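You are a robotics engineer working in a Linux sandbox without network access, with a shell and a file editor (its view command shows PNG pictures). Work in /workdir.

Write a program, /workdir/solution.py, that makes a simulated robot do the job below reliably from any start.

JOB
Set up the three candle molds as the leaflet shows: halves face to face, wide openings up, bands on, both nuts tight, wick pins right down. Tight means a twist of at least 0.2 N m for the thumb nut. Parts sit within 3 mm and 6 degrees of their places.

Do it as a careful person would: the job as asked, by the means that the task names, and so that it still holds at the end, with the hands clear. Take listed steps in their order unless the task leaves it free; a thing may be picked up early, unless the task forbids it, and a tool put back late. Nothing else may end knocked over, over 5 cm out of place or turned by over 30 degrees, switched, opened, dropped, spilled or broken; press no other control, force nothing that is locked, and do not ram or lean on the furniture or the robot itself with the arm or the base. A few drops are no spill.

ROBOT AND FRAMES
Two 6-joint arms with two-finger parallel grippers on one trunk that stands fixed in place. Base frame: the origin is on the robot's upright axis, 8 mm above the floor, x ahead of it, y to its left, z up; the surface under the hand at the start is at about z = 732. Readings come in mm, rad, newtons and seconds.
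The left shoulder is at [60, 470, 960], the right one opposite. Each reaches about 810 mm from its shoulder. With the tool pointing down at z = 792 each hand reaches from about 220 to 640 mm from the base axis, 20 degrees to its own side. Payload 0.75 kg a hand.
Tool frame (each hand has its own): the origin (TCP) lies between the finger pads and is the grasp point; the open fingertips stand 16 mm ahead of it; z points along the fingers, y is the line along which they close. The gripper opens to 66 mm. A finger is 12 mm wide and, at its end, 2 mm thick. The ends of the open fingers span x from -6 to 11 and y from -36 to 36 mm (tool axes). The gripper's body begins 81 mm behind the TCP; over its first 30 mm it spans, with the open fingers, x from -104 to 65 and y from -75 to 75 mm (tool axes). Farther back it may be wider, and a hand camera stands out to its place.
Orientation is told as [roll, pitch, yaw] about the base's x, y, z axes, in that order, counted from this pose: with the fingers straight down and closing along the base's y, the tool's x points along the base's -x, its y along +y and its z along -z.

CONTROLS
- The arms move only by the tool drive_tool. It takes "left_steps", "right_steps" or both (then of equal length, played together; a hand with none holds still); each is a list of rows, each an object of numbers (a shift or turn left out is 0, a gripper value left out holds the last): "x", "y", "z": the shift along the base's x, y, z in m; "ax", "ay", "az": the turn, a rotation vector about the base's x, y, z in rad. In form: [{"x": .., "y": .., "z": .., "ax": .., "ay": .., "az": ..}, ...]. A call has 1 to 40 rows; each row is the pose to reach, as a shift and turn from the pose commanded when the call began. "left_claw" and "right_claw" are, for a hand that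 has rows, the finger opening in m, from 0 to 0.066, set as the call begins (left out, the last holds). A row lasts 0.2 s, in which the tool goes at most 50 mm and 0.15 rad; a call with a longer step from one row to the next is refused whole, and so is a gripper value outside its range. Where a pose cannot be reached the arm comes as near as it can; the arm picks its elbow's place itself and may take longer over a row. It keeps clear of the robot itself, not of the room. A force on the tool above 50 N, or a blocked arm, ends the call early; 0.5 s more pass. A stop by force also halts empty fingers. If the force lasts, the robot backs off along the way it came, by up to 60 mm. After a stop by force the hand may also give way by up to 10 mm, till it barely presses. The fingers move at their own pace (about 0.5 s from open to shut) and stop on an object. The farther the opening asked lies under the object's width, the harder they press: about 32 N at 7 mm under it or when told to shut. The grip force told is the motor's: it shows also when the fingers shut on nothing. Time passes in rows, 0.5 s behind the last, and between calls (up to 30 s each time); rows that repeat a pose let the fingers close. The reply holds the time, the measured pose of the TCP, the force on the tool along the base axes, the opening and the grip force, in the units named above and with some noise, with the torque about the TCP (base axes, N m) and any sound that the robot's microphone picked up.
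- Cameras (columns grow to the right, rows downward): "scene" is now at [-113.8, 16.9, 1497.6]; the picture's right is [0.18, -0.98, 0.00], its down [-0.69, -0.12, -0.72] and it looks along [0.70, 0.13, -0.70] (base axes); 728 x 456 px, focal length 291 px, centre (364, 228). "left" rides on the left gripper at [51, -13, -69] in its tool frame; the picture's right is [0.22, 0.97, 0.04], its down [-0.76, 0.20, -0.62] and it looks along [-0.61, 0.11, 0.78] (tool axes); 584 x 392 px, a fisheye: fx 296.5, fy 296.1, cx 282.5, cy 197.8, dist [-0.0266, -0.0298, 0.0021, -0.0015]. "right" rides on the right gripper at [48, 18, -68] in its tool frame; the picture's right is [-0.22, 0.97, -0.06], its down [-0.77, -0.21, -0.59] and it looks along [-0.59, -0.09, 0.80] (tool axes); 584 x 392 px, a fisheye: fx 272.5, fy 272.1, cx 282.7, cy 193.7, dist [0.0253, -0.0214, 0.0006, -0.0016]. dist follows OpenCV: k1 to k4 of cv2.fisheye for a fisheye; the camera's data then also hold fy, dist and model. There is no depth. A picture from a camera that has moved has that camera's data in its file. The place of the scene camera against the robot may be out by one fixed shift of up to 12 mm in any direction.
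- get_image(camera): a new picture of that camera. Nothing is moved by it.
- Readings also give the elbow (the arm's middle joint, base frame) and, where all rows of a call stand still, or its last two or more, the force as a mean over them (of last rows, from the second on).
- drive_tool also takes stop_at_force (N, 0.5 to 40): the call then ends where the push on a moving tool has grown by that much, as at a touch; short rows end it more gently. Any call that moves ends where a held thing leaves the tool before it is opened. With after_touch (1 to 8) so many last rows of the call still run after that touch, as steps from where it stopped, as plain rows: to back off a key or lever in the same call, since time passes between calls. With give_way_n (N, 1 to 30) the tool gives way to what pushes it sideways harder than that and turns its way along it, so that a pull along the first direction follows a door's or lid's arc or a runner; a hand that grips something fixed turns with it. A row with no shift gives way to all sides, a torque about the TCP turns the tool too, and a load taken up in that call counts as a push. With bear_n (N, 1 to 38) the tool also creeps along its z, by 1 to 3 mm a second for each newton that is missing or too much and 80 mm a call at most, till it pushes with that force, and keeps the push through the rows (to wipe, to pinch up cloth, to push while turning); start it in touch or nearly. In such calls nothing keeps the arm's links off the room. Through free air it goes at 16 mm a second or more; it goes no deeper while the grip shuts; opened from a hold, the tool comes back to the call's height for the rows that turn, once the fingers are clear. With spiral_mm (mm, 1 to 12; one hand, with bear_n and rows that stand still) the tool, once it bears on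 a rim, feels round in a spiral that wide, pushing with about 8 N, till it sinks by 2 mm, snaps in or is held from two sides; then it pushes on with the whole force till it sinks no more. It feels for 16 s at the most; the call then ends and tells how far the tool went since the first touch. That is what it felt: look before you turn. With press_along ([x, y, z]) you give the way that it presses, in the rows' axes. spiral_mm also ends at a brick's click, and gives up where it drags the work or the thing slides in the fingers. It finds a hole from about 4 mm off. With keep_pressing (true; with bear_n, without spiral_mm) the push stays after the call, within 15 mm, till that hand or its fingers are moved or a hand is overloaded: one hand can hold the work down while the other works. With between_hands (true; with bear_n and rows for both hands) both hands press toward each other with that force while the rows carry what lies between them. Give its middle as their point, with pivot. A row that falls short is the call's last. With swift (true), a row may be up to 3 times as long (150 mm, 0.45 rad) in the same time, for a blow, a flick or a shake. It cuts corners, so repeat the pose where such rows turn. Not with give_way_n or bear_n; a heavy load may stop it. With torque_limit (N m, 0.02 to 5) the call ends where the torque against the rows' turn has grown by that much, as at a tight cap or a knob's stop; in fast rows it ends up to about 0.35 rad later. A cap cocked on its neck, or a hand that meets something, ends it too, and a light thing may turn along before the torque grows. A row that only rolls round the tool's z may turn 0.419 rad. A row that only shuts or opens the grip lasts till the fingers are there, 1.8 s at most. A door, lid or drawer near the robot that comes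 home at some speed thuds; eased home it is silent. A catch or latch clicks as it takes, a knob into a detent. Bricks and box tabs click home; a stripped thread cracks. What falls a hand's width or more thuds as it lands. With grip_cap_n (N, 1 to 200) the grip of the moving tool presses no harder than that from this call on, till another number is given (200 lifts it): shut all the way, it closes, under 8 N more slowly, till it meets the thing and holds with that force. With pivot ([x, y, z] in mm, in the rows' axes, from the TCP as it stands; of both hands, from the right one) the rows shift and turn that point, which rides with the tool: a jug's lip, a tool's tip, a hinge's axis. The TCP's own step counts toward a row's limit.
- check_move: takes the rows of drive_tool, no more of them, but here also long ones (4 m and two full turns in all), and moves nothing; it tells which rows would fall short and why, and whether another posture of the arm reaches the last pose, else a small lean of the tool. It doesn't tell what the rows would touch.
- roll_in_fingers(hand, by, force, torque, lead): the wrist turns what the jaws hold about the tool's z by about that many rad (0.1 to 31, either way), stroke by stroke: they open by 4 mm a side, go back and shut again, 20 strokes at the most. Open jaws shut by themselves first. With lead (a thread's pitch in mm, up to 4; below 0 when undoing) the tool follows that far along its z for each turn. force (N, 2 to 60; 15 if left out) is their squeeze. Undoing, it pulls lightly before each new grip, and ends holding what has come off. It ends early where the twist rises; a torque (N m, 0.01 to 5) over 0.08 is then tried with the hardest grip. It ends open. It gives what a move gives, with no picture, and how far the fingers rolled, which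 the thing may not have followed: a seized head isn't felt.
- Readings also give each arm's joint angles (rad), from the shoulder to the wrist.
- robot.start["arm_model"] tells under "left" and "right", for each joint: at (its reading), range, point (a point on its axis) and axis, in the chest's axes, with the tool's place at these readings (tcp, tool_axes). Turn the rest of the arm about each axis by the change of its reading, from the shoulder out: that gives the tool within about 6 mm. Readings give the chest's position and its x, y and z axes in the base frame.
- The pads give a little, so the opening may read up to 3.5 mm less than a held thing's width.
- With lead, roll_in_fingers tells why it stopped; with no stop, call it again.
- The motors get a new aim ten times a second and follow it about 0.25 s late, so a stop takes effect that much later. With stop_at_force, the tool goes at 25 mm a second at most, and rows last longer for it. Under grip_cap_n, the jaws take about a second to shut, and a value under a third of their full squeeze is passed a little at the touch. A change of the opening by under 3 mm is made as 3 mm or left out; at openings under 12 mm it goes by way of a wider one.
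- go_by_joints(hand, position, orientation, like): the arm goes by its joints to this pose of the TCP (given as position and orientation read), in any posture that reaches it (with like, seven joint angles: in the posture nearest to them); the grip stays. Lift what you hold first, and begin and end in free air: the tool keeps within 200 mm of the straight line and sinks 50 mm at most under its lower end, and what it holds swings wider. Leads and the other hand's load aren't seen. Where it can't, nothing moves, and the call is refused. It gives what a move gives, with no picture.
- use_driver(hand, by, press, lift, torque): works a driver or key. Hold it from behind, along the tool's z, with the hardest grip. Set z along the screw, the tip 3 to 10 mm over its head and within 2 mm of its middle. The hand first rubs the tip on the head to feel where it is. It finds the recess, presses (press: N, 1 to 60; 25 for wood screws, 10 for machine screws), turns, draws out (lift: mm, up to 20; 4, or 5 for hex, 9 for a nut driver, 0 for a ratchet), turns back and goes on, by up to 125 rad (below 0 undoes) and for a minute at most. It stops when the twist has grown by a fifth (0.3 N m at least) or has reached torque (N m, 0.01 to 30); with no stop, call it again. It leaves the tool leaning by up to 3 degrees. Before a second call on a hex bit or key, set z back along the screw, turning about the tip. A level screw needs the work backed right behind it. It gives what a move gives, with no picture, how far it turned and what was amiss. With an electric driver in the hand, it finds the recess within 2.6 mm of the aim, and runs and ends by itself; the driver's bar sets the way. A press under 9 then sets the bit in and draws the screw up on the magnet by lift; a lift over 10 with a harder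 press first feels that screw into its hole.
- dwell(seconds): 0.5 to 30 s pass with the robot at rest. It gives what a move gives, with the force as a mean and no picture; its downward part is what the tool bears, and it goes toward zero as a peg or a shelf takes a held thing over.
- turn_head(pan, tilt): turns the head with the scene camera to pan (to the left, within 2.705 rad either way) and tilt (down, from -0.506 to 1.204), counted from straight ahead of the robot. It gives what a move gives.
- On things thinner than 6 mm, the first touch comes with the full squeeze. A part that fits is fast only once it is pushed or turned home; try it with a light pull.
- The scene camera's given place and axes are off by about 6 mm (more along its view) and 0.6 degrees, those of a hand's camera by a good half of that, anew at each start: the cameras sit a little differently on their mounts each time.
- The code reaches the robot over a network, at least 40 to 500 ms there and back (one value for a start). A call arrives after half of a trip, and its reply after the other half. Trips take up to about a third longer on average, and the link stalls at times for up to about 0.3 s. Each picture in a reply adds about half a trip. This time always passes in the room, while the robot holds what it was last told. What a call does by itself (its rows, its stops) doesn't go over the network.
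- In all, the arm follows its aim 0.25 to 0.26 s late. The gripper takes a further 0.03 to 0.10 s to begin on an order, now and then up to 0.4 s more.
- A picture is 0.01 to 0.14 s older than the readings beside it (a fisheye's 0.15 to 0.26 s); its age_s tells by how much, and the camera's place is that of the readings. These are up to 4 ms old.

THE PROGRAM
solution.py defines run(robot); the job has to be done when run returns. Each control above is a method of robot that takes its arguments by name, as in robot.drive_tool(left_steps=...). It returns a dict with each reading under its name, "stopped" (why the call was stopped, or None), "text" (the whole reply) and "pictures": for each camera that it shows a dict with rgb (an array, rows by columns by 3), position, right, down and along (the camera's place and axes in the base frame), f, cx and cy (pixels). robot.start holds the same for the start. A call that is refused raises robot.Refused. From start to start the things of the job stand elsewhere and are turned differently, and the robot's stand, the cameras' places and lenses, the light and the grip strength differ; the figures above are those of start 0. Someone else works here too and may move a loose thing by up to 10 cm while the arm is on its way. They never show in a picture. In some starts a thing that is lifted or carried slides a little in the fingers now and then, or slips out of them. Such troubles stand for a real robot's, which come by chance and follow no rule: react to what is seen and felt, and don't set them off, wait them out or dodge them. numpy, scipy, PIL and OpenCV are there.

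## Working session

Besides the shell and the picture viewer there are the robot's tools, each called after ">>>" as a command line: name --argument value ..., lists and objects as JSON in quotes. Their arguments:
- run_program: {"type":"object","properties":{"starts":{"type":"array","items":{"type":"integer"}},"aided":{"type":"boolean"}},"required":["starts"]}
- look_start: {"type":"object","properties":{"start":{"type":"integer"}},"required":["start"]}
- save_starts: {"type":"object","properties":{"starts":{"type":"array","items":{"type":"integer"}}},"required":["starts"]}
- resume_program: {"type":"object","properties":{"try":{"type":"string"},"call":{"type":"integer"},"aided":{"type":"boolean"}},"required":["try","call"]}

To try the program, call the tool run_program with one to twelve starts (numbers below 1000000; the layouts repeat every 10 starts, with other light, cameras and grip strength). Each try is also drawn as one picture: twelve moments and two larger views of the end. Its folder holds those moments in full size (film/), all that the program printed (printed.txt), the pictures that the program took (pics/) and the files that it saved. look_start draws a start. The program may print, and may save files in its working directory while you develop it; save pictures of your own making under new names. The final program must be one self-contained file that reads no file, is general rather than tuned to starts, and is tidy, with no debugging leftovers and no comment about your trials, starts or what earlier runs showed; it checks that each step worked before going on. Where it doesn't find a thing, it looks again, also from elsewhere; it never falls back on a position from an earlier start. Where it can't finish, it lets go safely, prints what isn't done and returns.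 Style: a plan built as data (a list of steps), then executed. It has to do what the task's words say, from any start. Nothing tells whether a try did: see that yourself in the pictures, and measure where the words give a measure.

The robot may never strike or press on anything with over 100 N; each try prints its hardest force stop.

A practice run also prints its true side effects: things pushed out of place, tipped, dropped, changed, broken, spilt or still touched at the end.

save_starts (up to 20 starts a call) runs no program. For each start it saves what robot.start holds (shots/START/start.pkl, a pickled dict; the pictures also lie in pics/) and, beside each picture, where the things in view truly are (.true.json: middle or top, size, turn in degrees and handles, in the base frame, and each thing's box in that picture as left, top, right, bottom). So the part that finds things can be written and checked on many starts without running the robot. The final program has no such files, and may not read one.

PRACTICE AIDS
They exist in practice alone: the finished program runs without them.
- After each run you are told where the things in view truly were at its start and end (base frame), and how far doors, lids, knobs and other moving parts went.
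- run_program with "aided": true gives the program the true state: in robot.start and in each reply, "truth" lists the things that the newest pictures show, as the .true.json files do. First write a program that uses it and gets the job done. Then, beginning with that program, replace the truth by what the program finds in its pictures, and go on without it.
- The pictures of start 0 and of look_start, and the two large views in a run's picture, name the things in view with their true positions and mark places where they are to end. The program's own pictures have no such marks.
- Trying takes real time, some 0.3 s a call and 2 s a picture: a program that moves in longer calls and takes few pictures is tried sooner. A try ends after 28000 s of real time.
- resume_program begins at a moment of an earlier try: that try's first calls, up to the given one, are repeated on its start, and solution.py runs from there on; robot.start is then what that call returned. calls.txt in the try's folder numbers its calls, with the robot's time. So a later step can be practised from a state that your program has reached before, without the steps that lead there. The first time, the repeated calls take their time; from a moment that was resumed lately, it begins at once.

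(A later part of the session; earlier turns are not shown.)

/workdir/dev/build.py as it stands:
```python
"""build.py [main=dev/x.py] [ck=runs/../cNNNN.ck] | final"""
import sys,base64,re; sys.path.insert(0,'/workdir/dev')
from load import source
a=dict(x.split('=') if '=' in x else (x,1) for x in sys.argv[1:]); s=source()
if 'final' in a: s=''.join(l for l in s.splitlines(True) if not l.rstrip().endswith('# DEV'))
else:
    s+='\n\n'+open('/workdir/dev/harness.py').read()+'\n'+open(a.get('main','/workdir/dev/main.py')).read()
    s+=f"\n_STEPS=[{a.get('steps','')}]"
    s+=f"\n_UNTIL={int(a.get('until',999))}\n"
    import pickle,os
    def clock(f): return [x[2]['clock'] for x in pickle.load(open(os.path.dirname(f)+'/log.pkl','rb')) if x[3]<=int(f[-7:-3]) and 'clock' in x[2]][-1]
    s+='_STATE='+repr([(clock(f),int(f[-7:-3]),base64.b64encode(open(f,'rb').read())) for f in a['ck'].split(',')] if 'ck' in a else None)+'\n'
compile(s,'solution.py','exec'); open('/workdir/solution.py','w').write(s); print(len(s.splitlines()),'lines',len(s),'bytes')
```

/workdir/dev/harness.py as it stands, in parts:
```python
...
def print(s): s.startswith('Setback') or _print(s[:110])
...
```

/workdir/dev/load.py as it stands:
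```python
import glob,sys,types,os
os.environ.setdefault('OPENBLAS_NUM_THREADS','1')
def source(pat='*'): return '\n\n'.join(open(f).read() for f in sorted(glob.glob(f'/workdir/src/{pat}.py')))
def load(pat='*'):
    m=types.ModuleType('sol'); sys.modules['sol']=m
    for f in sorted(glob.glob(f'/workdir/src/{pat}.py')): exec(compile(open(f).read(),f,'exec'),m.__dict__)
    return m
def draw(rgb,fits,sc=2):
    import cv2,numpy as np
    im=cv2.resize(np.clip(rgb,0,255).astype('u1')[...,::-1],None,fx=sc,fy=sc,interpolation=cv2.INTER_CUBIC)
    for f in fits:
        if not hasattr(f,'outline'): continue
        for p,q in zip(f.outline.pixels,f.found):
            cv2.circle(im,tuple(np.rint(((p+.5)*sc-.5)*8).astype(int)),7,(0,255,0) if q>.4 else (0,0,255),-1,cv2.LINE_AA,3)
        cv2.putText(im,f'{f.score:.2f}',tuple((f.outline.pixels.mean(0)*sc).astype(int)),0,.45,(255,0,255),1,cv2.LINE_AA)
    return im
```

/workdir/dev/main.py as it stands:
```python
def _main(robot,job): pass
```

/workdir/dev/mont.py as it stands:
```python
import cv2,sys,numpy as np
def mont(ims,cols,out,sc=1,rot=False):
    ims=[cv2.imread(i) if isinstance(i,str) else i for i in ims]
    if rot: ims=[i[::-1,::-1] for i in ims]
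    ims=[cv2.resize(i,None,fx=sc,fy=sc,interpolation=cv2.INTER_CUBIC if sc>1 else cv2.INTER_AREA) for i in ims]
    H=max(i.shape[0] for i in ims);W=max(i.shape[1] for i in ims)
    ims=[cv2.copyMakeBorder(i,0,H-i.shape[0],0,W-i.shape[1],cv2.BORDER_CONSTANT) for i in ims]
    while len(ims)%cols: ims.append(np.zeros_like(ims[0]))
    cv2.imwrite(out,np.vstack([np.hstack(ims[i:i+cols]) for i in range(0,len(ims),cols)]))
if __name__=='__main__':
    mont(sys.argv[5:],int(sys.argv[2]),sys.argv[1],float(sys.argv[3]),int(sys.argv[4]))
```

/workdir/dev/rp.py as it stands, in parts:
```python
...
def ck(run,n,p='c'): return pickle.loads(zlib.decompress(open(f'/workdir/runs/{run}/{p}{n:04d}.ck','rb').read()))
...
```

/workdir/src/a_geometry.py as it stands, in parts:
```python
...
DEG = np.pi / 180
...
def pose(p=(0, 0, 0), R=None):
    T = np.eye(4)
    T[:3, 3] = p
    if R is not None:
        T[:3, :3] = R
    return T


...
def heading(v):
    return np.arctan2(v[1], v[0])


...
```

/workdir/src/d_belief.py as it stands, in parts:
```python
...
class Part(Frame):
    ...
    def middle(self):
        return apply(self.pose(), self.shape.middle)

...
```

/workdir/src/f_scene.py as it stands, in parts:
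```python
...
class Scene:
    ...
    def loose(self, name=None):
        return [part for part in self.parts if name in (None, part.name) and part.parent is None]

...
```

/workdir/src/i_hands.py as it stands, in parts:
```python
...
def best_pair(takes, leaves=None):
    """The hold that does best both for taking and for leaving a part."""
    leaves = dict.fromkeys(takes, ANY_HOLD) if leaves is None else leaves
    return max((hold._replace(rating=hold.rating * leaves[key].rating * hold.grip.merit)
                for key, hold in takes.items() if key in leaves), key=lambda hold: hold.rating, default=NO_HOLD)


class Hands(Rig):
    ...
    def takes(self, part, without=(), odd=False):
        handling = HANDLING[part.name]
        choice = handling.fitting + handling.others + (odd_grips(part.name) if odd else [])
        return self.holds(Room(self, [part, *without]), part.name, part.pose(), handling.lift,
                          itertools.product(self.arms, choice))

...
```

View /workdir/v/a.jpg

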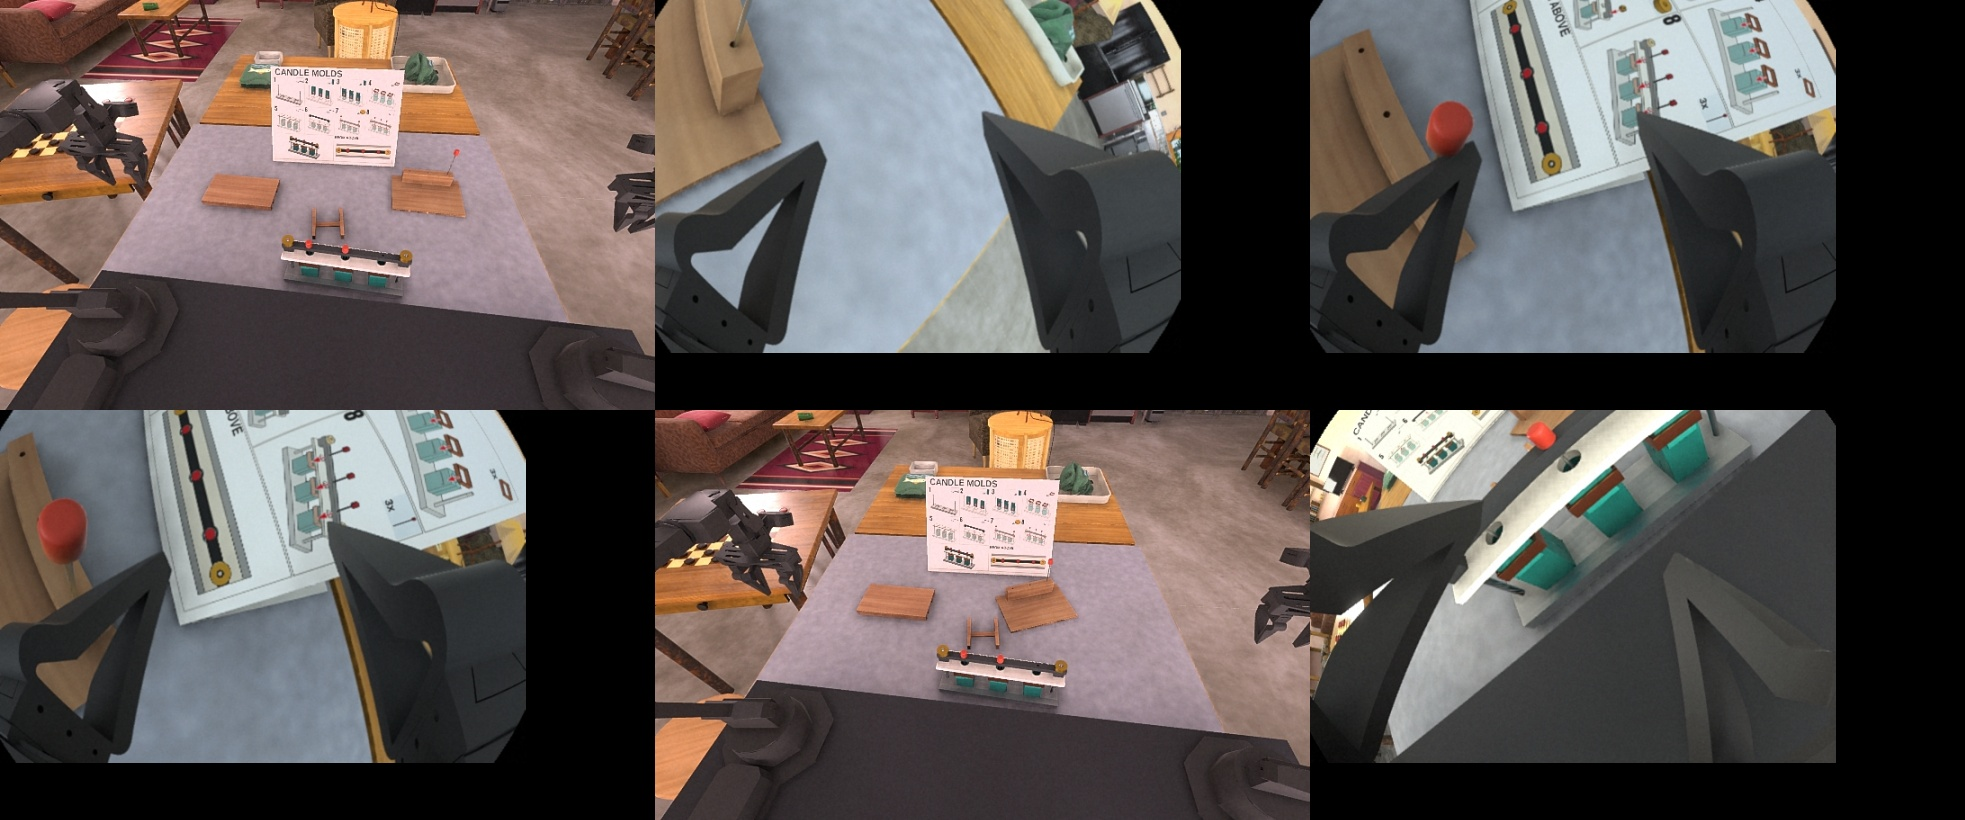

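```bash
cd /workdir && cat src/f_scene.py
```

```text
# --------------------------------------------------------------------------
# Keeping track of the parts
# --------------------------------------------------------------------------

CELL, TABLE_SIDE = 8, 650
GRID = np.stack(np.meshgrid(np.arange(200, 830, CELL), np.arange(-720, 860, CELL), 0.0, indexing="ij"), -1)[:, :, 0]
WORK_AREA = GRID.reshape(-1, 3)
NUDGE = (1, 1, 0.3), (0.3, 0.3, 3)


class Scene:
    """The arms, the cameras and the parts as the pictures so far tell them."""

    def __init__(self, start):
        self.belief = Belief()
        self.kit = Kit(self.belief)
        self.arms = [Arm(self.belief, start, side) for side in HANDS]
        self.parts, self.walls, self.middle = [], [], 60
        self.lost, self.last_seen, self.mirages = [], {}, {name: [] for name in KINDS}

    def loose(self, name=None):
        return [part for part in self.parts if name in (None, part.name) and part.parent is None]

    def held(self, arm):
        return next((part for part in self.parts if part.parent is arm), None)

    def seated(self, name=None):
        return [part for part in self.parts if part.seat and name in (None, part.name)]

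    def missing(self, name):
        """Whether parts of this kind are still to be found for certain."""
        sure = [part for part in self.parts if part.name == name and (part.trust > 1 or part.parent)]
        return len(sure) < KINDS[name].count

    def drop(self, part):
        for child in self.parts:
            if child.parent is part:
                child.attach(None)
        self.lost.append((part.name, part.middle()))
        if part.width or not part.fallen:
            self.last_seen[part.name] = part.middle()
        self.parts.remove(part)
        part.forget()

    def dismiss(self, part):
        """Take a part for a trick of the eye."""
        note('  lost', part.name, part.middle())  # DEV
        self.mirages[part.name].append(part.middle())
        self.drop(part)

    def screens(self, camera, but=None):
        to_camera = inverse(camera.pose())
        screens = [solid.placed(to_camera) for arm in self.arms
                   for solid in arm.solids()[:len(FINGERS) if camera is arm.camera else None]]
        screens.append(SLAB.placed(to_camera))
        for part in self.parts:
            if part is not but and part.trust > 0:
                T = to_camera @ part.pose()
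                screens += [solid.placed(T) for solid in part.shape.solids]
        return screens

    def expect(self, part, camera):
        """A part's pose in the camera frame, its Jacobian, and the covariance to search within."""
        T, J = part.seen_from(camera)
        J = J + np.outer(np.r_[inverse(T)[:3, 3], 0, 0, 0] / self.kit.scale, self.kit.own()[0])
        return T, J, 1.5 * J @ self.belief.cov @ J.T + 9 * self.fit_error(part, T)

    @staticmethod
    def fit_error(part, T):
        """The error that a fitted pose has however clear its edges are."""
        ray = inverse(T)[:3, 3] - part.shape.middle
        error = spread(0.0008 * norm(ray), 0.12 * norm(ray) / norm(part.shape.high - part.shape.low))
        error[:3, :3] += 0.004 ** 2 * np.outer(ray, ray)
        A = adjoint(pose(part.shape.middle))
        return A @ error @ A.T

    def learn(self, part, camera, fit):
        scale = self.kit.scale
        soften = np.linalg.inv(3 * np.eye(6) + fit.information @ self.fit_error(part, fit.T))

        def compare():
            T, J, _ = self.expect(part, camera)
            return log(inverse(T) @ pose(fit.T[:3, 3] * self.kit.scale / scale, fit.T[:3, :3])), J

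        self.belief.absorb(compare, soften @ fit.information, soften @ fit.gradient)
        if part.parent is None and part.fallen:
            self.keep_on_table(part)

    def keep_on_table(self, part):
        """A part that seems to reach into the table rests on it."""
        corner = min(part.shape.corners, key=lambda corner: corner @ part.pose()[2, :3])

        def compare():
            T = part.pose()
            J = np.r_[T[2, :3], np.cross(corner, T[2, :3])] @ part.jacobian() - self.kit.own()[1]
            return np.array([self.kit.table - apply(T, corner)[2]]), J[None]

        if compare()[0] > 1:
            self.belief.absorb(compare, np.eye(1))

    def fit_in_turn(self, view, camera, parts, focus):
        """Fit the parts one by one, learning from each; gives the fits of those that are in plain sight."""
        fits = {}
        for part in parts:
            T, _, cov = self.expect(part, camera)
            fit = match(view, part.shape, T, cov, self.screens(camera, part), 60 * (part is focus))
            if fit.extent > 25 and fit.share > 0.12:
                fits[part] = fit
                if fit.good():
                    self.learn(part, camera, fit)
        return fits

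    def fit_landmarks(self, view, camera, parts, focus):
        """The long parts can be taken for one another, so unless all of them fit, each gets its turn to be first.

        An arm's first picture counts only if two of them bear it out.
        """
        known = sum(KINDS[part.name].count == 1 for part in self.parts)
        needed = 0.65 * min(known, 2) if camera.parent and not camera.parent.calibrated() else 0
        before, outcomes = self.belief.state(), []
        for first in range(max(len(parts), 1)):
            self.belief.restore(before)
            fits = self.fit_in_turn(view, camera, parts[first:] + parts[:first], focus)
            merits = [fit.merit() for fit in fits.values() if fit.good()]
            outcomes.append((sum(merits), self.belief.state(), fits))
            if len(merits) in (0, len(fits)):
                break
        _, state, fits = max(outcomes + [(needed, before, None)], key=lambda outcome: outcome[0])
        self.belief.restore(state)
        return fits

    def follow(self, view, camera, focus=None):
        """Correct the known parts by a picture; gives the fits of those that it should show."""
        shown = [part for part in sorted(self.parts, key=lambda part: -part.trust)
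                 if view.shows(apply(part.seen_from(camera)[0], part.shape.points)).any()]
        landmarks = [part for part in shown if KINDS[part.name].count == 1]
        for part in shown:
            if part.parent is None:
                part.shake(*((0.1, 0.05) if part is focus or part in landmarks else NUDGE))
        fits = self.fit_landmarks(view, camera, landmarks, focus)
        if fits is None:
            return {}
        fits.update(self.fit_in_turn(view, camera, [part for part in shown if part not in landmarks], focus))
        for part, fit in fits.items():
            if fit.good():
                part.trust = min(3, part.trust + (fit.share > 0.5 and fit.score > NEW_SCORE and bool(camera.parent)))
            elif fit.share > 0.6 and fit.extent > 60 and part.parent is None and part.name != "base":
                part.trust = max(-1, part.trust - 1)
        for part in self.loose():
            surplus = (len(self.seated(part.name)) == KINDS[part.name].count
                       or part.trust < 2 and not self.missing(part.name))
            if part is not focus and (part.trust < 0 or surplus):
                self.drop(part)
        return fits

    def overlaps(self, shape, T, but=None):
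        """Whether a shape at T would reach deep into a part that is known for certain."""
        inside = np.hstack([np.linspace(solid.centre, solid.corners, 5) for solid in shape.solids])
        points = apply(T, inside.reshape(-1, 3))
        return any(solid.distance(points).min() < -5 for part in self.parts
                   if part is not but and part.trust > 1 and part.name != "base" for solid in part.solids())

    def try_turns(self, part, view, camera):
        """Fit a part turned in other ways too, and keep the best; how far it was ahead in earlier pictures counts."""
        def alike(T0, T1):
            return norm(log(inverse(T0) @ T1)[3:]) < 0.7

        screens, fallen, options = self.screens(camera, part), not part.upright, []
        for R in KINDS[part.name].twins:
            T = part.pose() @ turned(np.eye(4), rotvec(R), part.shape.middle)
            cov, restarts = resting_cov(self.kit, part.name, T, 4, 10, fallen), 30 * (np.abs(R).max(0).min() > 0.99)
            fit = match(view, part.shape, inverse(camera.pose()) @ T, cov, screens, restarts)
            T = camera.pose() @ fit.T
            options.append((fit.merit() + 0.1 * fit.share + part.lead * alike(T, part.pose())
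                            + (0.005 if part.fallen else 0.03) * T[2, 2] - self.overlaps(part.shape, T, part), fit, R))
        merit, fit, R = max(options, key=lambda option: option[0])
        lead = merit - max((other[0] for other in options if not alike(other[1].T, fit.T)), default=0)
        note('  turns', part.name, fit.score, 'by', int(norm(rotvec(R)) / DEG) * int(R[2, 2] + 1e-3 * np.sign(R[2, 2])), 'lead', lead, 'up', (camera.pose() @ fit.T)[2, 2])  # DEV
        if fit.good():
            part.lead = min(lead, CLEAR_LEAD)
            part.relabel(R)
            part.loosen(resting_cov(self.kit, part.name, part.pose(), 4, 10, fallen))
            self.learn(part, camera, fit)
        return fit

    @staticmethod
    def looks_right(view, shape, T):
        """Whether a shape at T in the camera frame has its colour; a band seen edge-on might be any brown oblong."""
        inside = apply(T, np.hstack([np.linspace(solid.centre, solid.corners, 6)[:-1] for solid in shape.solids]))
        redness = view.sample(view.tones, view.project(inside))[..., 0] - np.median(view.tones[..., 0])
        if shape.look == BROWN:
            return np.percentile(redness, 80) > 0.18 and abs(unit(apply(T, shape.middle)) @ T[:3, 2]) > 0.2
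        return shape.look not in (BLACK, WHITE) or np.median(redness) < 0.07

    def plausible(self, camera, name, fit):
        """Whether a fit may be a part that isn't known yet: on the table, by itself, and not among mirages."""
        shape = self.kit.shape(name)
        ray = unit(apply(fit.T, shape.mark))
        x, y, _ = place = apply(camera.pose() @ fit.T, shape.middle)
        others = [apply(part.seen_from(camera)[0], shape.mark) for part in self.parts if part.name == name]
        mirages = np.array([norm((place - mirage)[:2]) for mirage in self.mirages[name]])
        at_the_back = x > WORK_AREA[-1, 0] - 70 or any(wall.distance(place[None]) < 0 for wall in self.walls)
        return (WORK_AREA[0, 0] - 20 < x < WORK_AREA[-1, 0] + 20 and abs(y - self.middle) < TABLE_SIDE
                and not (at_the_back and KINDS[name].count == 1)
                and all(norm(np.cross(other, ray)) > 20 for other in others)
                and (mirages < 25).sum() < 2 and (mirages < 130).sum() < 4
                and not self.overlaps(shape, camera.pose() @ fit.T))

    def discover(self, view, camera, name, spots=WORK_AREA, fallen=False):
        """Add the parts of that name that the picture shows and that aren't known yet."""
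        kind, found = KINDS[name], {}
        shape = self.kit.shape(name)
        rests = [shape.resting(rot(yaw * DEG * Z) @ R, (self.kit.table + kind.raised / 2) * Z)
                 for R in kind.rests[:None if fallen else 1]
                 for yaw in (kind.yaws[:1] if name in ("pin", "nut") and abs(R[2, 2]) > 0.9 else kind.yaws)]
        screens = self.screens(camera)
        fits, tried = [], np.zeros((0, 3))
        for T in search(view, camera.pose(), shape, rests, spots, screens):
            middle = apply(T, shape.middle)
            if len(tried) < (600 if fallen else 60) and (norm(tried - middle, axis=1) < 25).sum() < 6 + 10 * fallen:
                tried = np.vstack([tried, middle])
                guess = inverse(camera.pose()) @ T
                cov = resting_cov(self.kit, name, T, 8, kind.yaws.step + 1, fallen)
                ray = inverse(guess)[:3, 3] - shape.middle
                depth = self.belief.cov[1, 1] + fallen * 20 ** 2
                cov[:3, :3] += np.outer(ray, ray) * (self.belief.cov[0, 0] + depth / (ray @ ray))
                near = in_the_way(screens, apply(guess, shape.points))
                fits.append((Fit(view, shape, guess, cov, near, reach=5 + 3 * fallen), T))
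        for fit, T in sorted(fits, key=lambda pair: -pair[0].merit() - 0.1 * pair[0].share - 0.02 * pair[1][2, 2]):
            if (fit.merit() > NEW_SCORE + max(0, 0.6 - fit.share) and fit.share > 0.6 - 0.2 * fallen
                    and len(found) < kind.count and self.looks_right(view, shape, fit.T)
                    and self.plausible(camera, name, fit)):
                part = Part(self.kit, name, T, fallen)
                part.trust = 1
                self.parts.append(part)
                self.learn(part, camera, fit)
                found[part] = fit
                note('  found', name, part.middle(), fit.score, 'up', part.pose()[2, :3])  # DEV
        return found
```

```bash
cd /workdir && P=runs/047_start108/pics; python3 - <<'E'
import glob,json,os
for f in sorted(glob.glob('/workdir/runs/047_start108/pics/*.json'),key=lambda f:int(os.path.basename(f).split('_')[0])):
    n=int(os.path.basename(f).split('_')[0])
    if n>1000 and n<1190:
        d=json.load(open(f)); 
        if 'right' in f: print(n,[round(x) for x in d['position']],[round(x,1) for x in d['along']],end='; ')
E
```

```text
1052 [316, -118, 1018] [-0.6, -0.1, -0.8]; 1061 [316, -141, 972] [-0.6, 0.2, -0.8]; 1067 [284, -155, 982] [-0.2, -0.1, -1.0]; 1085 [584, -318, 954] [0.4, 0.3, -0.9]; 1087 [573, -240, 975] [0.9, -0.1, -0.4]; 1089 [572, -246, 968] [0.9, -0.0, -0.4]; 1096 [596, -243, 973] [0.9, -0.0, -0.4]; 1100 [265, 20, 1082] [0.1, 0.9, -0.4]; 1130 [270, -2, 986] [0.1, 0.9, -0.4]; 1135 [566, -222, 948] [0.5, 0.1, -0.9]; 1137 [562, -172, 940] [1.0, -0.2, -0.2]; 1139 [559, -171, 940] [1.0, -0.2, -0.2]; 1146 [590, -169, 953] [1.0, -0.2, -0.2]; 1149 [191, 22, 1058] [1.0, -0.2, -0.2]; 1177 [160, 18, 950] [1.0, -0.2, -0.2]; 1188 [634, -408, 918] [0.7, -0.1, -0.7]; 
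```

```bash
cd /workdir && P=runs/047_start108/pics; python3 dev/mont.py v/a.jpg 3 0.9 0 $P/1085_right.png $P/1087_right.png $P/1096_right.png $P/1135_right.png $P/1137_right.png $P/1149_right.png; sed -n '/^class Part/,$p' src/d_belief.py; grep -n -B1 -A12 "^KINDS" src/b_shapes.py
```

```text
class Part(Frame):
    """One part; trust rises with each close picture that shows it where it is thought to be, and falls otherwise.

    lead is by how much the way it is thought to be turned has fitted better than any other,
    and misses how often it wasn't there when a hand came to take it.
    """

    trust, misses, lead, fallen, seat, width = 0, 0, 0.0, False, None, None

    def __init__(self, kit, name, T, fallen=False):
        super().__init__(kit.belief, None, T, np.eye(6))
        self.kit, self.name, self.fallen = kit, name, fallen
        self.rest_at(T, 40, 30, fallen)

    shape = property(lambda self: self.kit.shape(self.name))
    upright = property(lambda self: self.pose()[2, 2] > 0.9)

    def rest_at(self, T, mm, degrees, fallen=False):
        """Take it as resting on the table, about at T."""
        self.value = T
        self.renew(np.outer(np.r_[T[2, :3], 0, 0, 0], self.kit.own()[1]),
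                   resting_cov(self.kit, self.name, T, mm, degrees, fallen))

    def middle(self):
        return apply(self.pose(), self.shape.middle)

    def solids(self):
        T = self.pose()
        return [solid.placed(T) for solid in self.shape.solids]

    def cloud(self, T=None):
        """Balls (x, y, z, radius) along its edges, where it is or at another pose."""
        return balls(apply(self.pose() if T is None else T, self.shape.points), np.abs(self.shape.radius))

    def relabel(self, R):
        """Take it as turned by R about its middle."""
        swap = turned(np.eye(4), rotvec(R), self.shape.middle)
        self.value = self.value @ swap
        self.renew(adjoint(inverse(swap)) @ self.own())

    def unseat(self):
        self.seat = None
        self.attach(None)

    def slip(self, mm, degrees, askew=0.3):
        """Allow for its having slid and turned between the fingers that hold it."""
        A = adjoint(inverse(self.value) @ pose(TIP / 2))
        self.loosen(A @ spread(mm * np.array((1, 0.3, 1)), degrees * np.array((askew, 1, askew))) @ A.T)

    def shake(self, mm, degrees, about=None):
        """Allow for its having moved by about that much along and about the base frame's axes."""
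        A = adjoint(inverse(self.pose()) @ pose(self.middle() if about is None else about))
        self.loosen(A @ spread(mm, degrees) @ A.T)


def resting_cov(kit, name, T, mm, degrees, fallen=False):
    """How far a part that rests about at T may lie from there; one that fell may lean on something."""
    lean, raised = (12, 20) if fallen else (KINDS[name].lean, KINDS[name].raised)
    A = adjoint(inverse(T) @ pose(apply(T, kit.shape(name).middle * (1, 1, name != "base"))))
    return A @ spread((mm, mm, raised), (lean, lean, degrees)) @ A.T
224-AS_IS, ROLLS, FLIPS = turns(X, 0), turns(X, 0, 90, -90, 180), turns(X, 180) + turns(Y, 180)
225:KINDS = {
226-    "plate": Kind(plate_shape(), 1, range(0, 180, 3), AS_IS, 2, 20, AS_IS),
227-    "bridge": Kind(bridge_shape(), 1, range(0, 180, 3), ROLLS, 2, 10, ROLLS),
228-    "base": Kind(base_shape(), 1, range(0, 180, 3), AS_IS, 0.1, 0.2, AS_IS),
229-    "half": Kind(half_shape(), 6, range(0, 360, 20), turns(X, 0, 90, -90) + turns(Y, 90, -90, 180), 2, 8,
230-                 turns(Z, *range(0, 360, 20)) + FLIPS),
231-    "pin": Kind(pin_shape(), 3, range(0, 360, 5), turns(X, 0, 87), 3, 15, AS_IS),
232-    "nut": Kind(nut_shape(), 2, range(0, 360, 20), turns(X, 0, 90, 180), 4, 10, turns(X, 0, 180)),
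233-    "band": Kind(band_shape(), 3, range(0, 180, 10), turns(X, 0, 90) + turns(Y, 90), 6, 10,
234-                 turns(Z, *range(0, 180, 30))),
235-}
236-LOOSE_KINDS = [name for name in KINDS if name != "base"]
```

View /workdir/v/a.jpg

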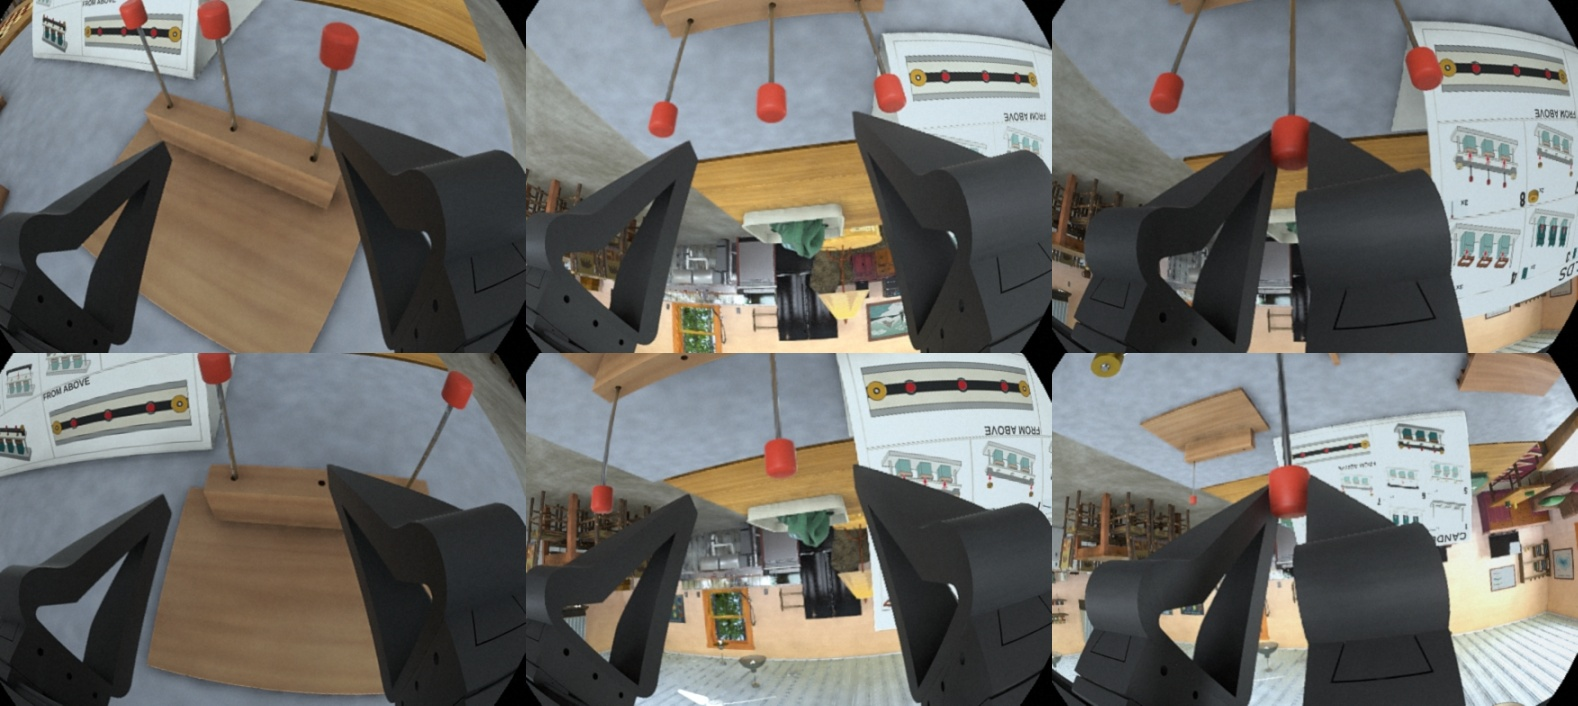

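```bash
cd /workdir && python3 dev/build.py until=1; grep -h " scale " runs/046_*/trace.txt runs/041_*/trace.txt runs/037_*/trace.txt | python3 -c "
import sys,re,collections
for l in sys.stdin:
    c=collections.Counter(re.findall(r'([a-z]+-?\d)\[',l)); print(' '.join(f'{k}x{v}' for k,v in sorted(c.items())))"
```

```text
2825 lines 141904 bytes
band3x3 base3x1 bridge3x1 half2x1 half3x5 nut2x1 nut3x1 pin3x3 plate3x1
band3x3 base3x1 bridge3x1 half2x3 half3x3 nut3x2 pin3x3 plate3x1
band3x3 base3x1 bridge3x1 half2x1 half3x5 nut3x2 pin1x1 pin2x1 pin3x1 plate3x1
band2x1 band3x2 base3x1 bridge3x1 half2x1 half3x5 nut3x2 pin2x1 pin3x2 plate3x1
band3x3 base3x1 bridge3x1 half0x1 half1x1 half3x5 nut3x2 pin3x3 plate3x1
band3x3 base3x1 bridge3x1 half0x1 half1x1 half3x5 nut3x2 pin3x3 plate3x1
band2x2 band3x1 base3x1 bridge3x1 half2x3 half3x3 nut2x1 nut3x1 pin3x3 plate3x1
band3x3 base3x1 bridge3x1 half2x1 half3x5 nut2x1 nut3x1 pin3x3 plate3x1
band3x3 base3x1 bridge3x1 half1x1 half2x3 half3x2 nut3x2 pin3x3 plate3x1
band3x3 base3x1 bridge3x1 half2x3 half3x3 nut3x2 pin1x1 pin3x2 plate3x1
band3x3 base3x1 bridge3x1 half1x1 half2x3 half3x2 nut3x2 pin3x3 plate3x1
band3x3 base3x1 bridge3x1 half2x3 half3x3 nut1x1 nut3x1 pin3x3 plate3x1
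band2x1 band3x2 base3x1 bridge3x1 half2x2 half3x4 nut2x1 nut3x1 pin2x3 plate3x1
band2x1 band3x2 base3x1 bridge3x1 half1x1 half3x5 nut2x1 nut3x1 pin2x1 pin3x2 plate3x1
band3x3 base3x1 bridge3x1 half3x6 nut1x2 nut3x1 pin3x3 plate3x1
band2x1 band3x2 base3x1 bridge3x1 half2x4 half3x2 nut3x2 pin3x3 plate3x1
band3x3 base3x1 bridge3x1 half2x2 half3x4 nut1x1 nut3x1 pin3x3 plate3x1
band3x3 base3x1 bridge3x1 half2x2 half3x4 nut1x1 nut3x1 pin3x3 plate3x1
band3x3 base1x1 bridge3x1 half3x6 nut3x2 pin3x3 plate3x1
band3x3 base3x1 bridge3x1 half2x1 half3x5 nut3x2 pin3x3 plate3x1
band3x3 base3x1 bridge3x1 half3x6 nut3x2 pin3x3 plate3x1
band3x3 base3x1 bridge3x1 half3x6 nut3x2 pin3x3 plate3x1
band3x3 base3x1 bridge3x1 half3x6 nut3x2 pin3x3 plate3x1
band3x3 base3x1 bridge3x1 half3x6 nut3x2 pin3x3 plate3x1
band3x3 base3x1 bridge3x1 half3x6 nut3x2 pin3x3 plate3x1
band3x3 base3x1 bridge3x1 half3x6 nut3x2 pin3x3 plate3x1
band3x3 base3x1 bridge3x1 half3x6 nut3x2 pin3x3 plate3x1
band3x3 base3x1 bridge3x1 half3x6 nut3x2 pin3x3 plate3x1
band3x3 base3x1 bridge3x1 half3x6 nut3x2 pin3x3 plate3x1
band3x3 base3x1 bridge3x1 half3x6 nut3x2 pin3x3 plate3x1
band2x1 band3x2 base3x1 bridge3x1 half2x1 half3x5 nut3x2 pin3x3 plate3x1
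band1x2 band3x2 base3x1 bridge3x1 half3x6 nut2x1 nut3x1 pin3x3 plate3x1
band2x1 band3x2 base3x1 bridge3x1 half3x6 nut3x2 pin3x3 plate3x1
band3x3 base3x1 bridge3x1 half1x1 half2x1 half3x4 nut2x1 nut3x1 pin2x1 pin3x2 plate3x1
band1x3 band2x2 base3x1 bridge3x1 half3x6 nut3x2 pin2x3 plate3x1
band3x3 base3x1 bridge2x1 half2x3 half3x3 nut1x1 nut3x1 pin1x4 pin2x1 pin3x1 plate3x1
band2x1 band3x2 base3x1 bridge3x1 half2x2 half3x4 nut3x2 pin2x2 pin3x1 plate3x1
band3x3 base3x1 bridge3x1 half3x6 nut3x2 pin3x3 plate3x1
band2x1 band3x2 base3x1 bridge3x1 half1x2 half2x2 half3x2 nut3x2 pin3x3 plate3x1
band3x3 base3x1 bridge3x1 half1x1 half2x1 half3x4 nut3x2 pin2x2 pin3x1 plate3x1
band2x1 band3x2 base3x1 bridge3x1 half2x2 half3x3 nut3x2 pin2x3 plate3x1
band2x1 band3x2 base3x1 bridge3x1 half1x1 half2x1 half3x4 nut2x1 nut3x1 pin1x1 pin2x2 plate3x1
band2x1 band3x2 base3x1 bridge3x1 half1x2 half3x4 nut3x2 pin2x1 pin3x2 plate3x1
band2x1 band3x2 base3x1 bridge3x1 half1x2 half2x1 half3x3 nut1x1 nut3x1 pin2x1 pin3x2 plate3x1
band3x3 base3x1 bridge3x1 half2x1 half3x5 nut3x2 pin3x3 plate3x1
```

>>> run_program --starts '[102,108]' --aided true

```text
start 102: the program ran to its end; ended at 80 s after 26 calls; force stops 0; side effects: none; picture: runs/048_start102/film.png
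truly, at the start (base frame, mm): mold base middle [549.0, -9.0, 814.0], turned -86.0 degrees; mold half middle [262.0, 206.0, 784.0], turned 0.0 degrees; mold half middle [416.0, 225.0, 784.0], turned 128.0 degrees; mold half middle [429.0, 415.0, 784.0], turned -92.0 degrees; mold half middle [719.0, 194.0, 784.0], turned 141.0 degrees; mold half middle [709.0, 273.0, 784.0], turned -76.0 degrees; mold half middle [281.0, 93.0, 784.0], turned -101.0 degrees; mold band middle [523.0, -273.0, 754.0], turned 32.0 degrees; wick pin middle [595.0, -290.0, 817.0], turned -88.0 degrees; mold band middle [526.0, -359.0, 754.0], turned 78.0 degrees; wick pin middle [597.0, -352.0, 817.0], turned -88.0 degrees; mold band middle [495.0, -447.0, 754.0], turned 122.0 degrees; wick pin middle [598.0, -413.0, 817.0], turned -88.0 degrees; pouring plate middle [456.0, 26.0, 764.0], turned 105.0 degrees; pin bridge middle [364.0, -127.0, 757.0], turned -100.0 degrees; thumb nut middle [477.0, -305.0, 754.0], turned 95.0 degrees
truly, at the end (base frame, mm): mold base middle [549.0, -9.0, 814.0], turned -86.0 degrees; mold half middle [262.0, 206.0, 784.0], turned 0.0 degrees; mold half middle [416.0, 225.0, 784.0], turned 128.0 degrees; mold half middle [429.0, 415.0, 784.0], turned -92.0 degrees; mold half middle [719.0, 194.0, 784.0], turned 141.0 degrees; mold half middle [709.0, 273.0, 784.0], turned -76.0 degrees; mold half middle [281.0, 93.0, 784.0], turned -101.0 degrees; mold band middle [523.0, -273.0, 754.0], turned 32.0 degrees; wick pin middle [595.0, -290.0, 817.0], turned -88.0 degrees; mold band middle [526.0, -359.0, 754.0], turned 78.0 degrees; wick pin middle [597.0, -352.0, 817.0], turned -88.0 degrees; mold band middle [495.0, -447.0, 754.0], turned 122.0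 degrees; wick pin middle [598.0, -413.0, 817.0], turned -88.0 degrees; pouring plate middle [456.0, 26.0, 764.0], turned 105.0 degrees; pin bridge middle [364.0, -127.0, 757.0], turned -100.0 degrees; thumb nut middle [477.0, -305.0, 754.0], turned 95.0 degrees

start 108: the program ran to its end; ended at 83 s after 26 calls; force stops 0; side effects: none; picture: runs/048_start108/film.png
truly, at the start (base frame, mm): mold base middle [635.0, 86.0, 822.0], turned 90.0 degrees; mold half middle [613.0, 574.0, 792.0], turned 164.0 degrees; mold half middle [768.0, 416.0, 792.0], turned -89.0 degrees; mold half middle [414.0, 198.0, 792.0], turned -94.0 degrees; mold half middle [681.0, 377.0, 792.0], turned -103.0 degrees; mold half middle [410.0, 309.0, 792.0], turned -110.0 degrees; mold half middle [400.0, 374.0, 792.0], turned 167.0 degrees; mold band middle [575.0, -164.0, 761.0], turned 147.0 degrees; wick pin middle [672.0, -176.0, 825.0], turned -91.0 degrees; mold band middle [610.0, -258.0, 761.0], turned 95.0 degrees; wick pin middle [672.0, -238.0, 825.0], turned -91.0 degrees; mold band middle [561.0, -346.0, 761.0], turned 94.0 degrees; wick pin middle [671.0, -300.0, 825.0], turned -91.0 degrees; pouring plate middle [485.0, 83.0, 771.0], turned -83.0 degrees; pin bridge middle [364.0, -50.0, 759.0], turned -86.0 degrees; thumb nut middle [550.0, -216.0, 761.0], turned -112.0 degrees
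truly, at the end (base frame, mm): mold base middle [635.0, 86.0, 822.0], turned 90.0 degrees; mold half middle [613.0, 574.0, 792.0], turned 164.0 degrees; mold half middle [768.0, 416.0, 792.0], turned -89.0 degrees; mold half middle [414.0, 198.0, 792.0], turned -94.0 degrees; mold half middle [681.0, 377.0, 792.0], turned -103.0 degrees; mold half middle [410.0, 309.0, 792.0], turned -110.0 degrees; mold half middle [400.0, 374.0, 792.0], turned 167.0 degrees; mold band middle [575.0, -164.0, 761.0], turned 147.0 degrees; wick pin middle [672.0, -176.0, 825.0], turned -91.0 degrees; mold band middle [610.0, -258.0, 761.0], turned 95.0 degrees; wick pin middle [672.0, -238.0, 825.0], turned -91.0 degrees; mold band middle [561.0, -346.0, 761.0], turned 94.0 degrees; wick pin middle [671.0, -300.0, 825.0], turned -91.0 degrees; pouring plate middle [485.0, 83.0, 771.0], turned -83.0 degrees; pin bridge middle [364.0, -50.0, 759.0], turned -86.0 degrees; thumb nut middle [550.0, -216.0, 761.0], turned -112.0 degrees
```

```bash
cd /workdir && for s in 102 108; do grep -h "leaflet\| scale \|found pin\|found bridge" runs/048_start$s/trace.txt | cut -c1-420; done; grep -h leaflet runs/*_start[1-9]2/trace.txt | tail -5; cat > dev/t_reach.py <<'E'
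from rp import *
j=ck('048_start102',26)
H=[p for p in j.loose('half') if p.middle()[0]>690]
for p in H:
    o=[q for q in H if q is not p]
    print(p.middle(),heading(p.pose()[:,0])/DEG,'usual',best_pair(j.takes(p)).rating,'odd',best_pair(j.takes(p,odd=True)).rating,'alone',best_pair(j.takes(p,o)).rating)
w=j.walls; j.walls=[]
for p in H: print('no wall',best_pair(j.takes(p)).rating)
E
cd dev && python3 t_reach.py
```

```text
6 8s   found bridge [377.1 -129.0 755.9] 0.92 up [0.0 -0.0 1.0]
7 8s leaflet [710.6 -334.0 590.4 347.6]
12 48s   found pin [615.2 -423.7 808.8] 0.88 up [0.0 -0.0 1.0]
12 48s   found pin [627.0 -367.7 811.1] 0.89 up [0.0 0.0 1.0]
16 60s   found pin [601.0 -282.3 814.3] 0.91 up [-0.0 0.0 1.0]
26 80s scale 102.18 table 739.80 plate3[457  29] bridge3[ 365 -125] base3[550  -6] half3[281  95] half3[416 228] pin2[ 600 -410] pin3[ 599 -349] nut3[ 478 -302] band3[ 525 -271] band3[ 497 -445] band2[ 528 -356] half2[710 277] half1[718 197] pin2[ 600 -285] half3[428 418] nut1[585 183] half2[261 208] nut1[ 286 -241] nut1[588 591]
6 9s   found bridge [368.4 -62.3 755.0] 0.98 up [0.0 0.0 1.0]
7 9s leaflet [749.9 -160.9 733.5 310.8]
9 36s   found bridge [577.0 85.0 759.1] 0.73 up [0.0 0.0 1.0]
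14 58s   found pin [616.9 531.2 818.2] 0.69 up [0.0 0.0 1.0]
16 63s   found pin [683.2 -230.4 815.8] 0.89 up [0.0 0.0 1.0]
16 63s   found pin [680.6 -167.7 817.7] 0.86 up [-0.0 0.0 1.0]
26 82s scale 103.39 table 742.51 plate3[482  86] bridge2[363 -47] base3[632  91] half3[396 377] half2[406 312] half3[677 383] half2[410 201] nut3[ 551 -211] nut3[ 461 -247] band3[ 612 -252] band3[ 574 -160] half3[764 422] pin2[ 672 -233] pin3[ 676 -169] band2[ 563 -342] half3[607 579]
7 8s leaflet [677.1 -312.6 669.3 135.5]
7 8s leaflet [680.0 -305.1 664.6 135.2]
7 8s leaflet [676.8 -337.2 660.9 119.1]
7 8s leaflet [669.1 -305.2 653.7 135.1]
7 9s leaflet [685.4 -313.2 669.5 142.8]
[709.55 277.   785.24] -76.2002018902132 usual 0 odd 0 alone 0
[717.89 197.32 786.44] 136.31222227288964 usual 0 odd 0 alone 0
no wall 0.925
no wall 0.3519073599689848
```

```bash
cd /workdir && P=runs/047_start102/pics; ls $P | grep png | sort -n | tail -14 | tr '\n' ' '; F=$(ls $P | grep png | sort -n | tail -9 | sed "s|^|$P/|"); python3 dev/mont.py v/a.jpg 3 0.9 0 $F
```

```text
433_scene.png 437_left.png 439_left.png 443_right.png 445_left.png 449_scene.png 453_left.png 456_right.png 458_left.png 461_scene.png 465_left.png 468_right.png 470_left.png 473_scene.png 
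```

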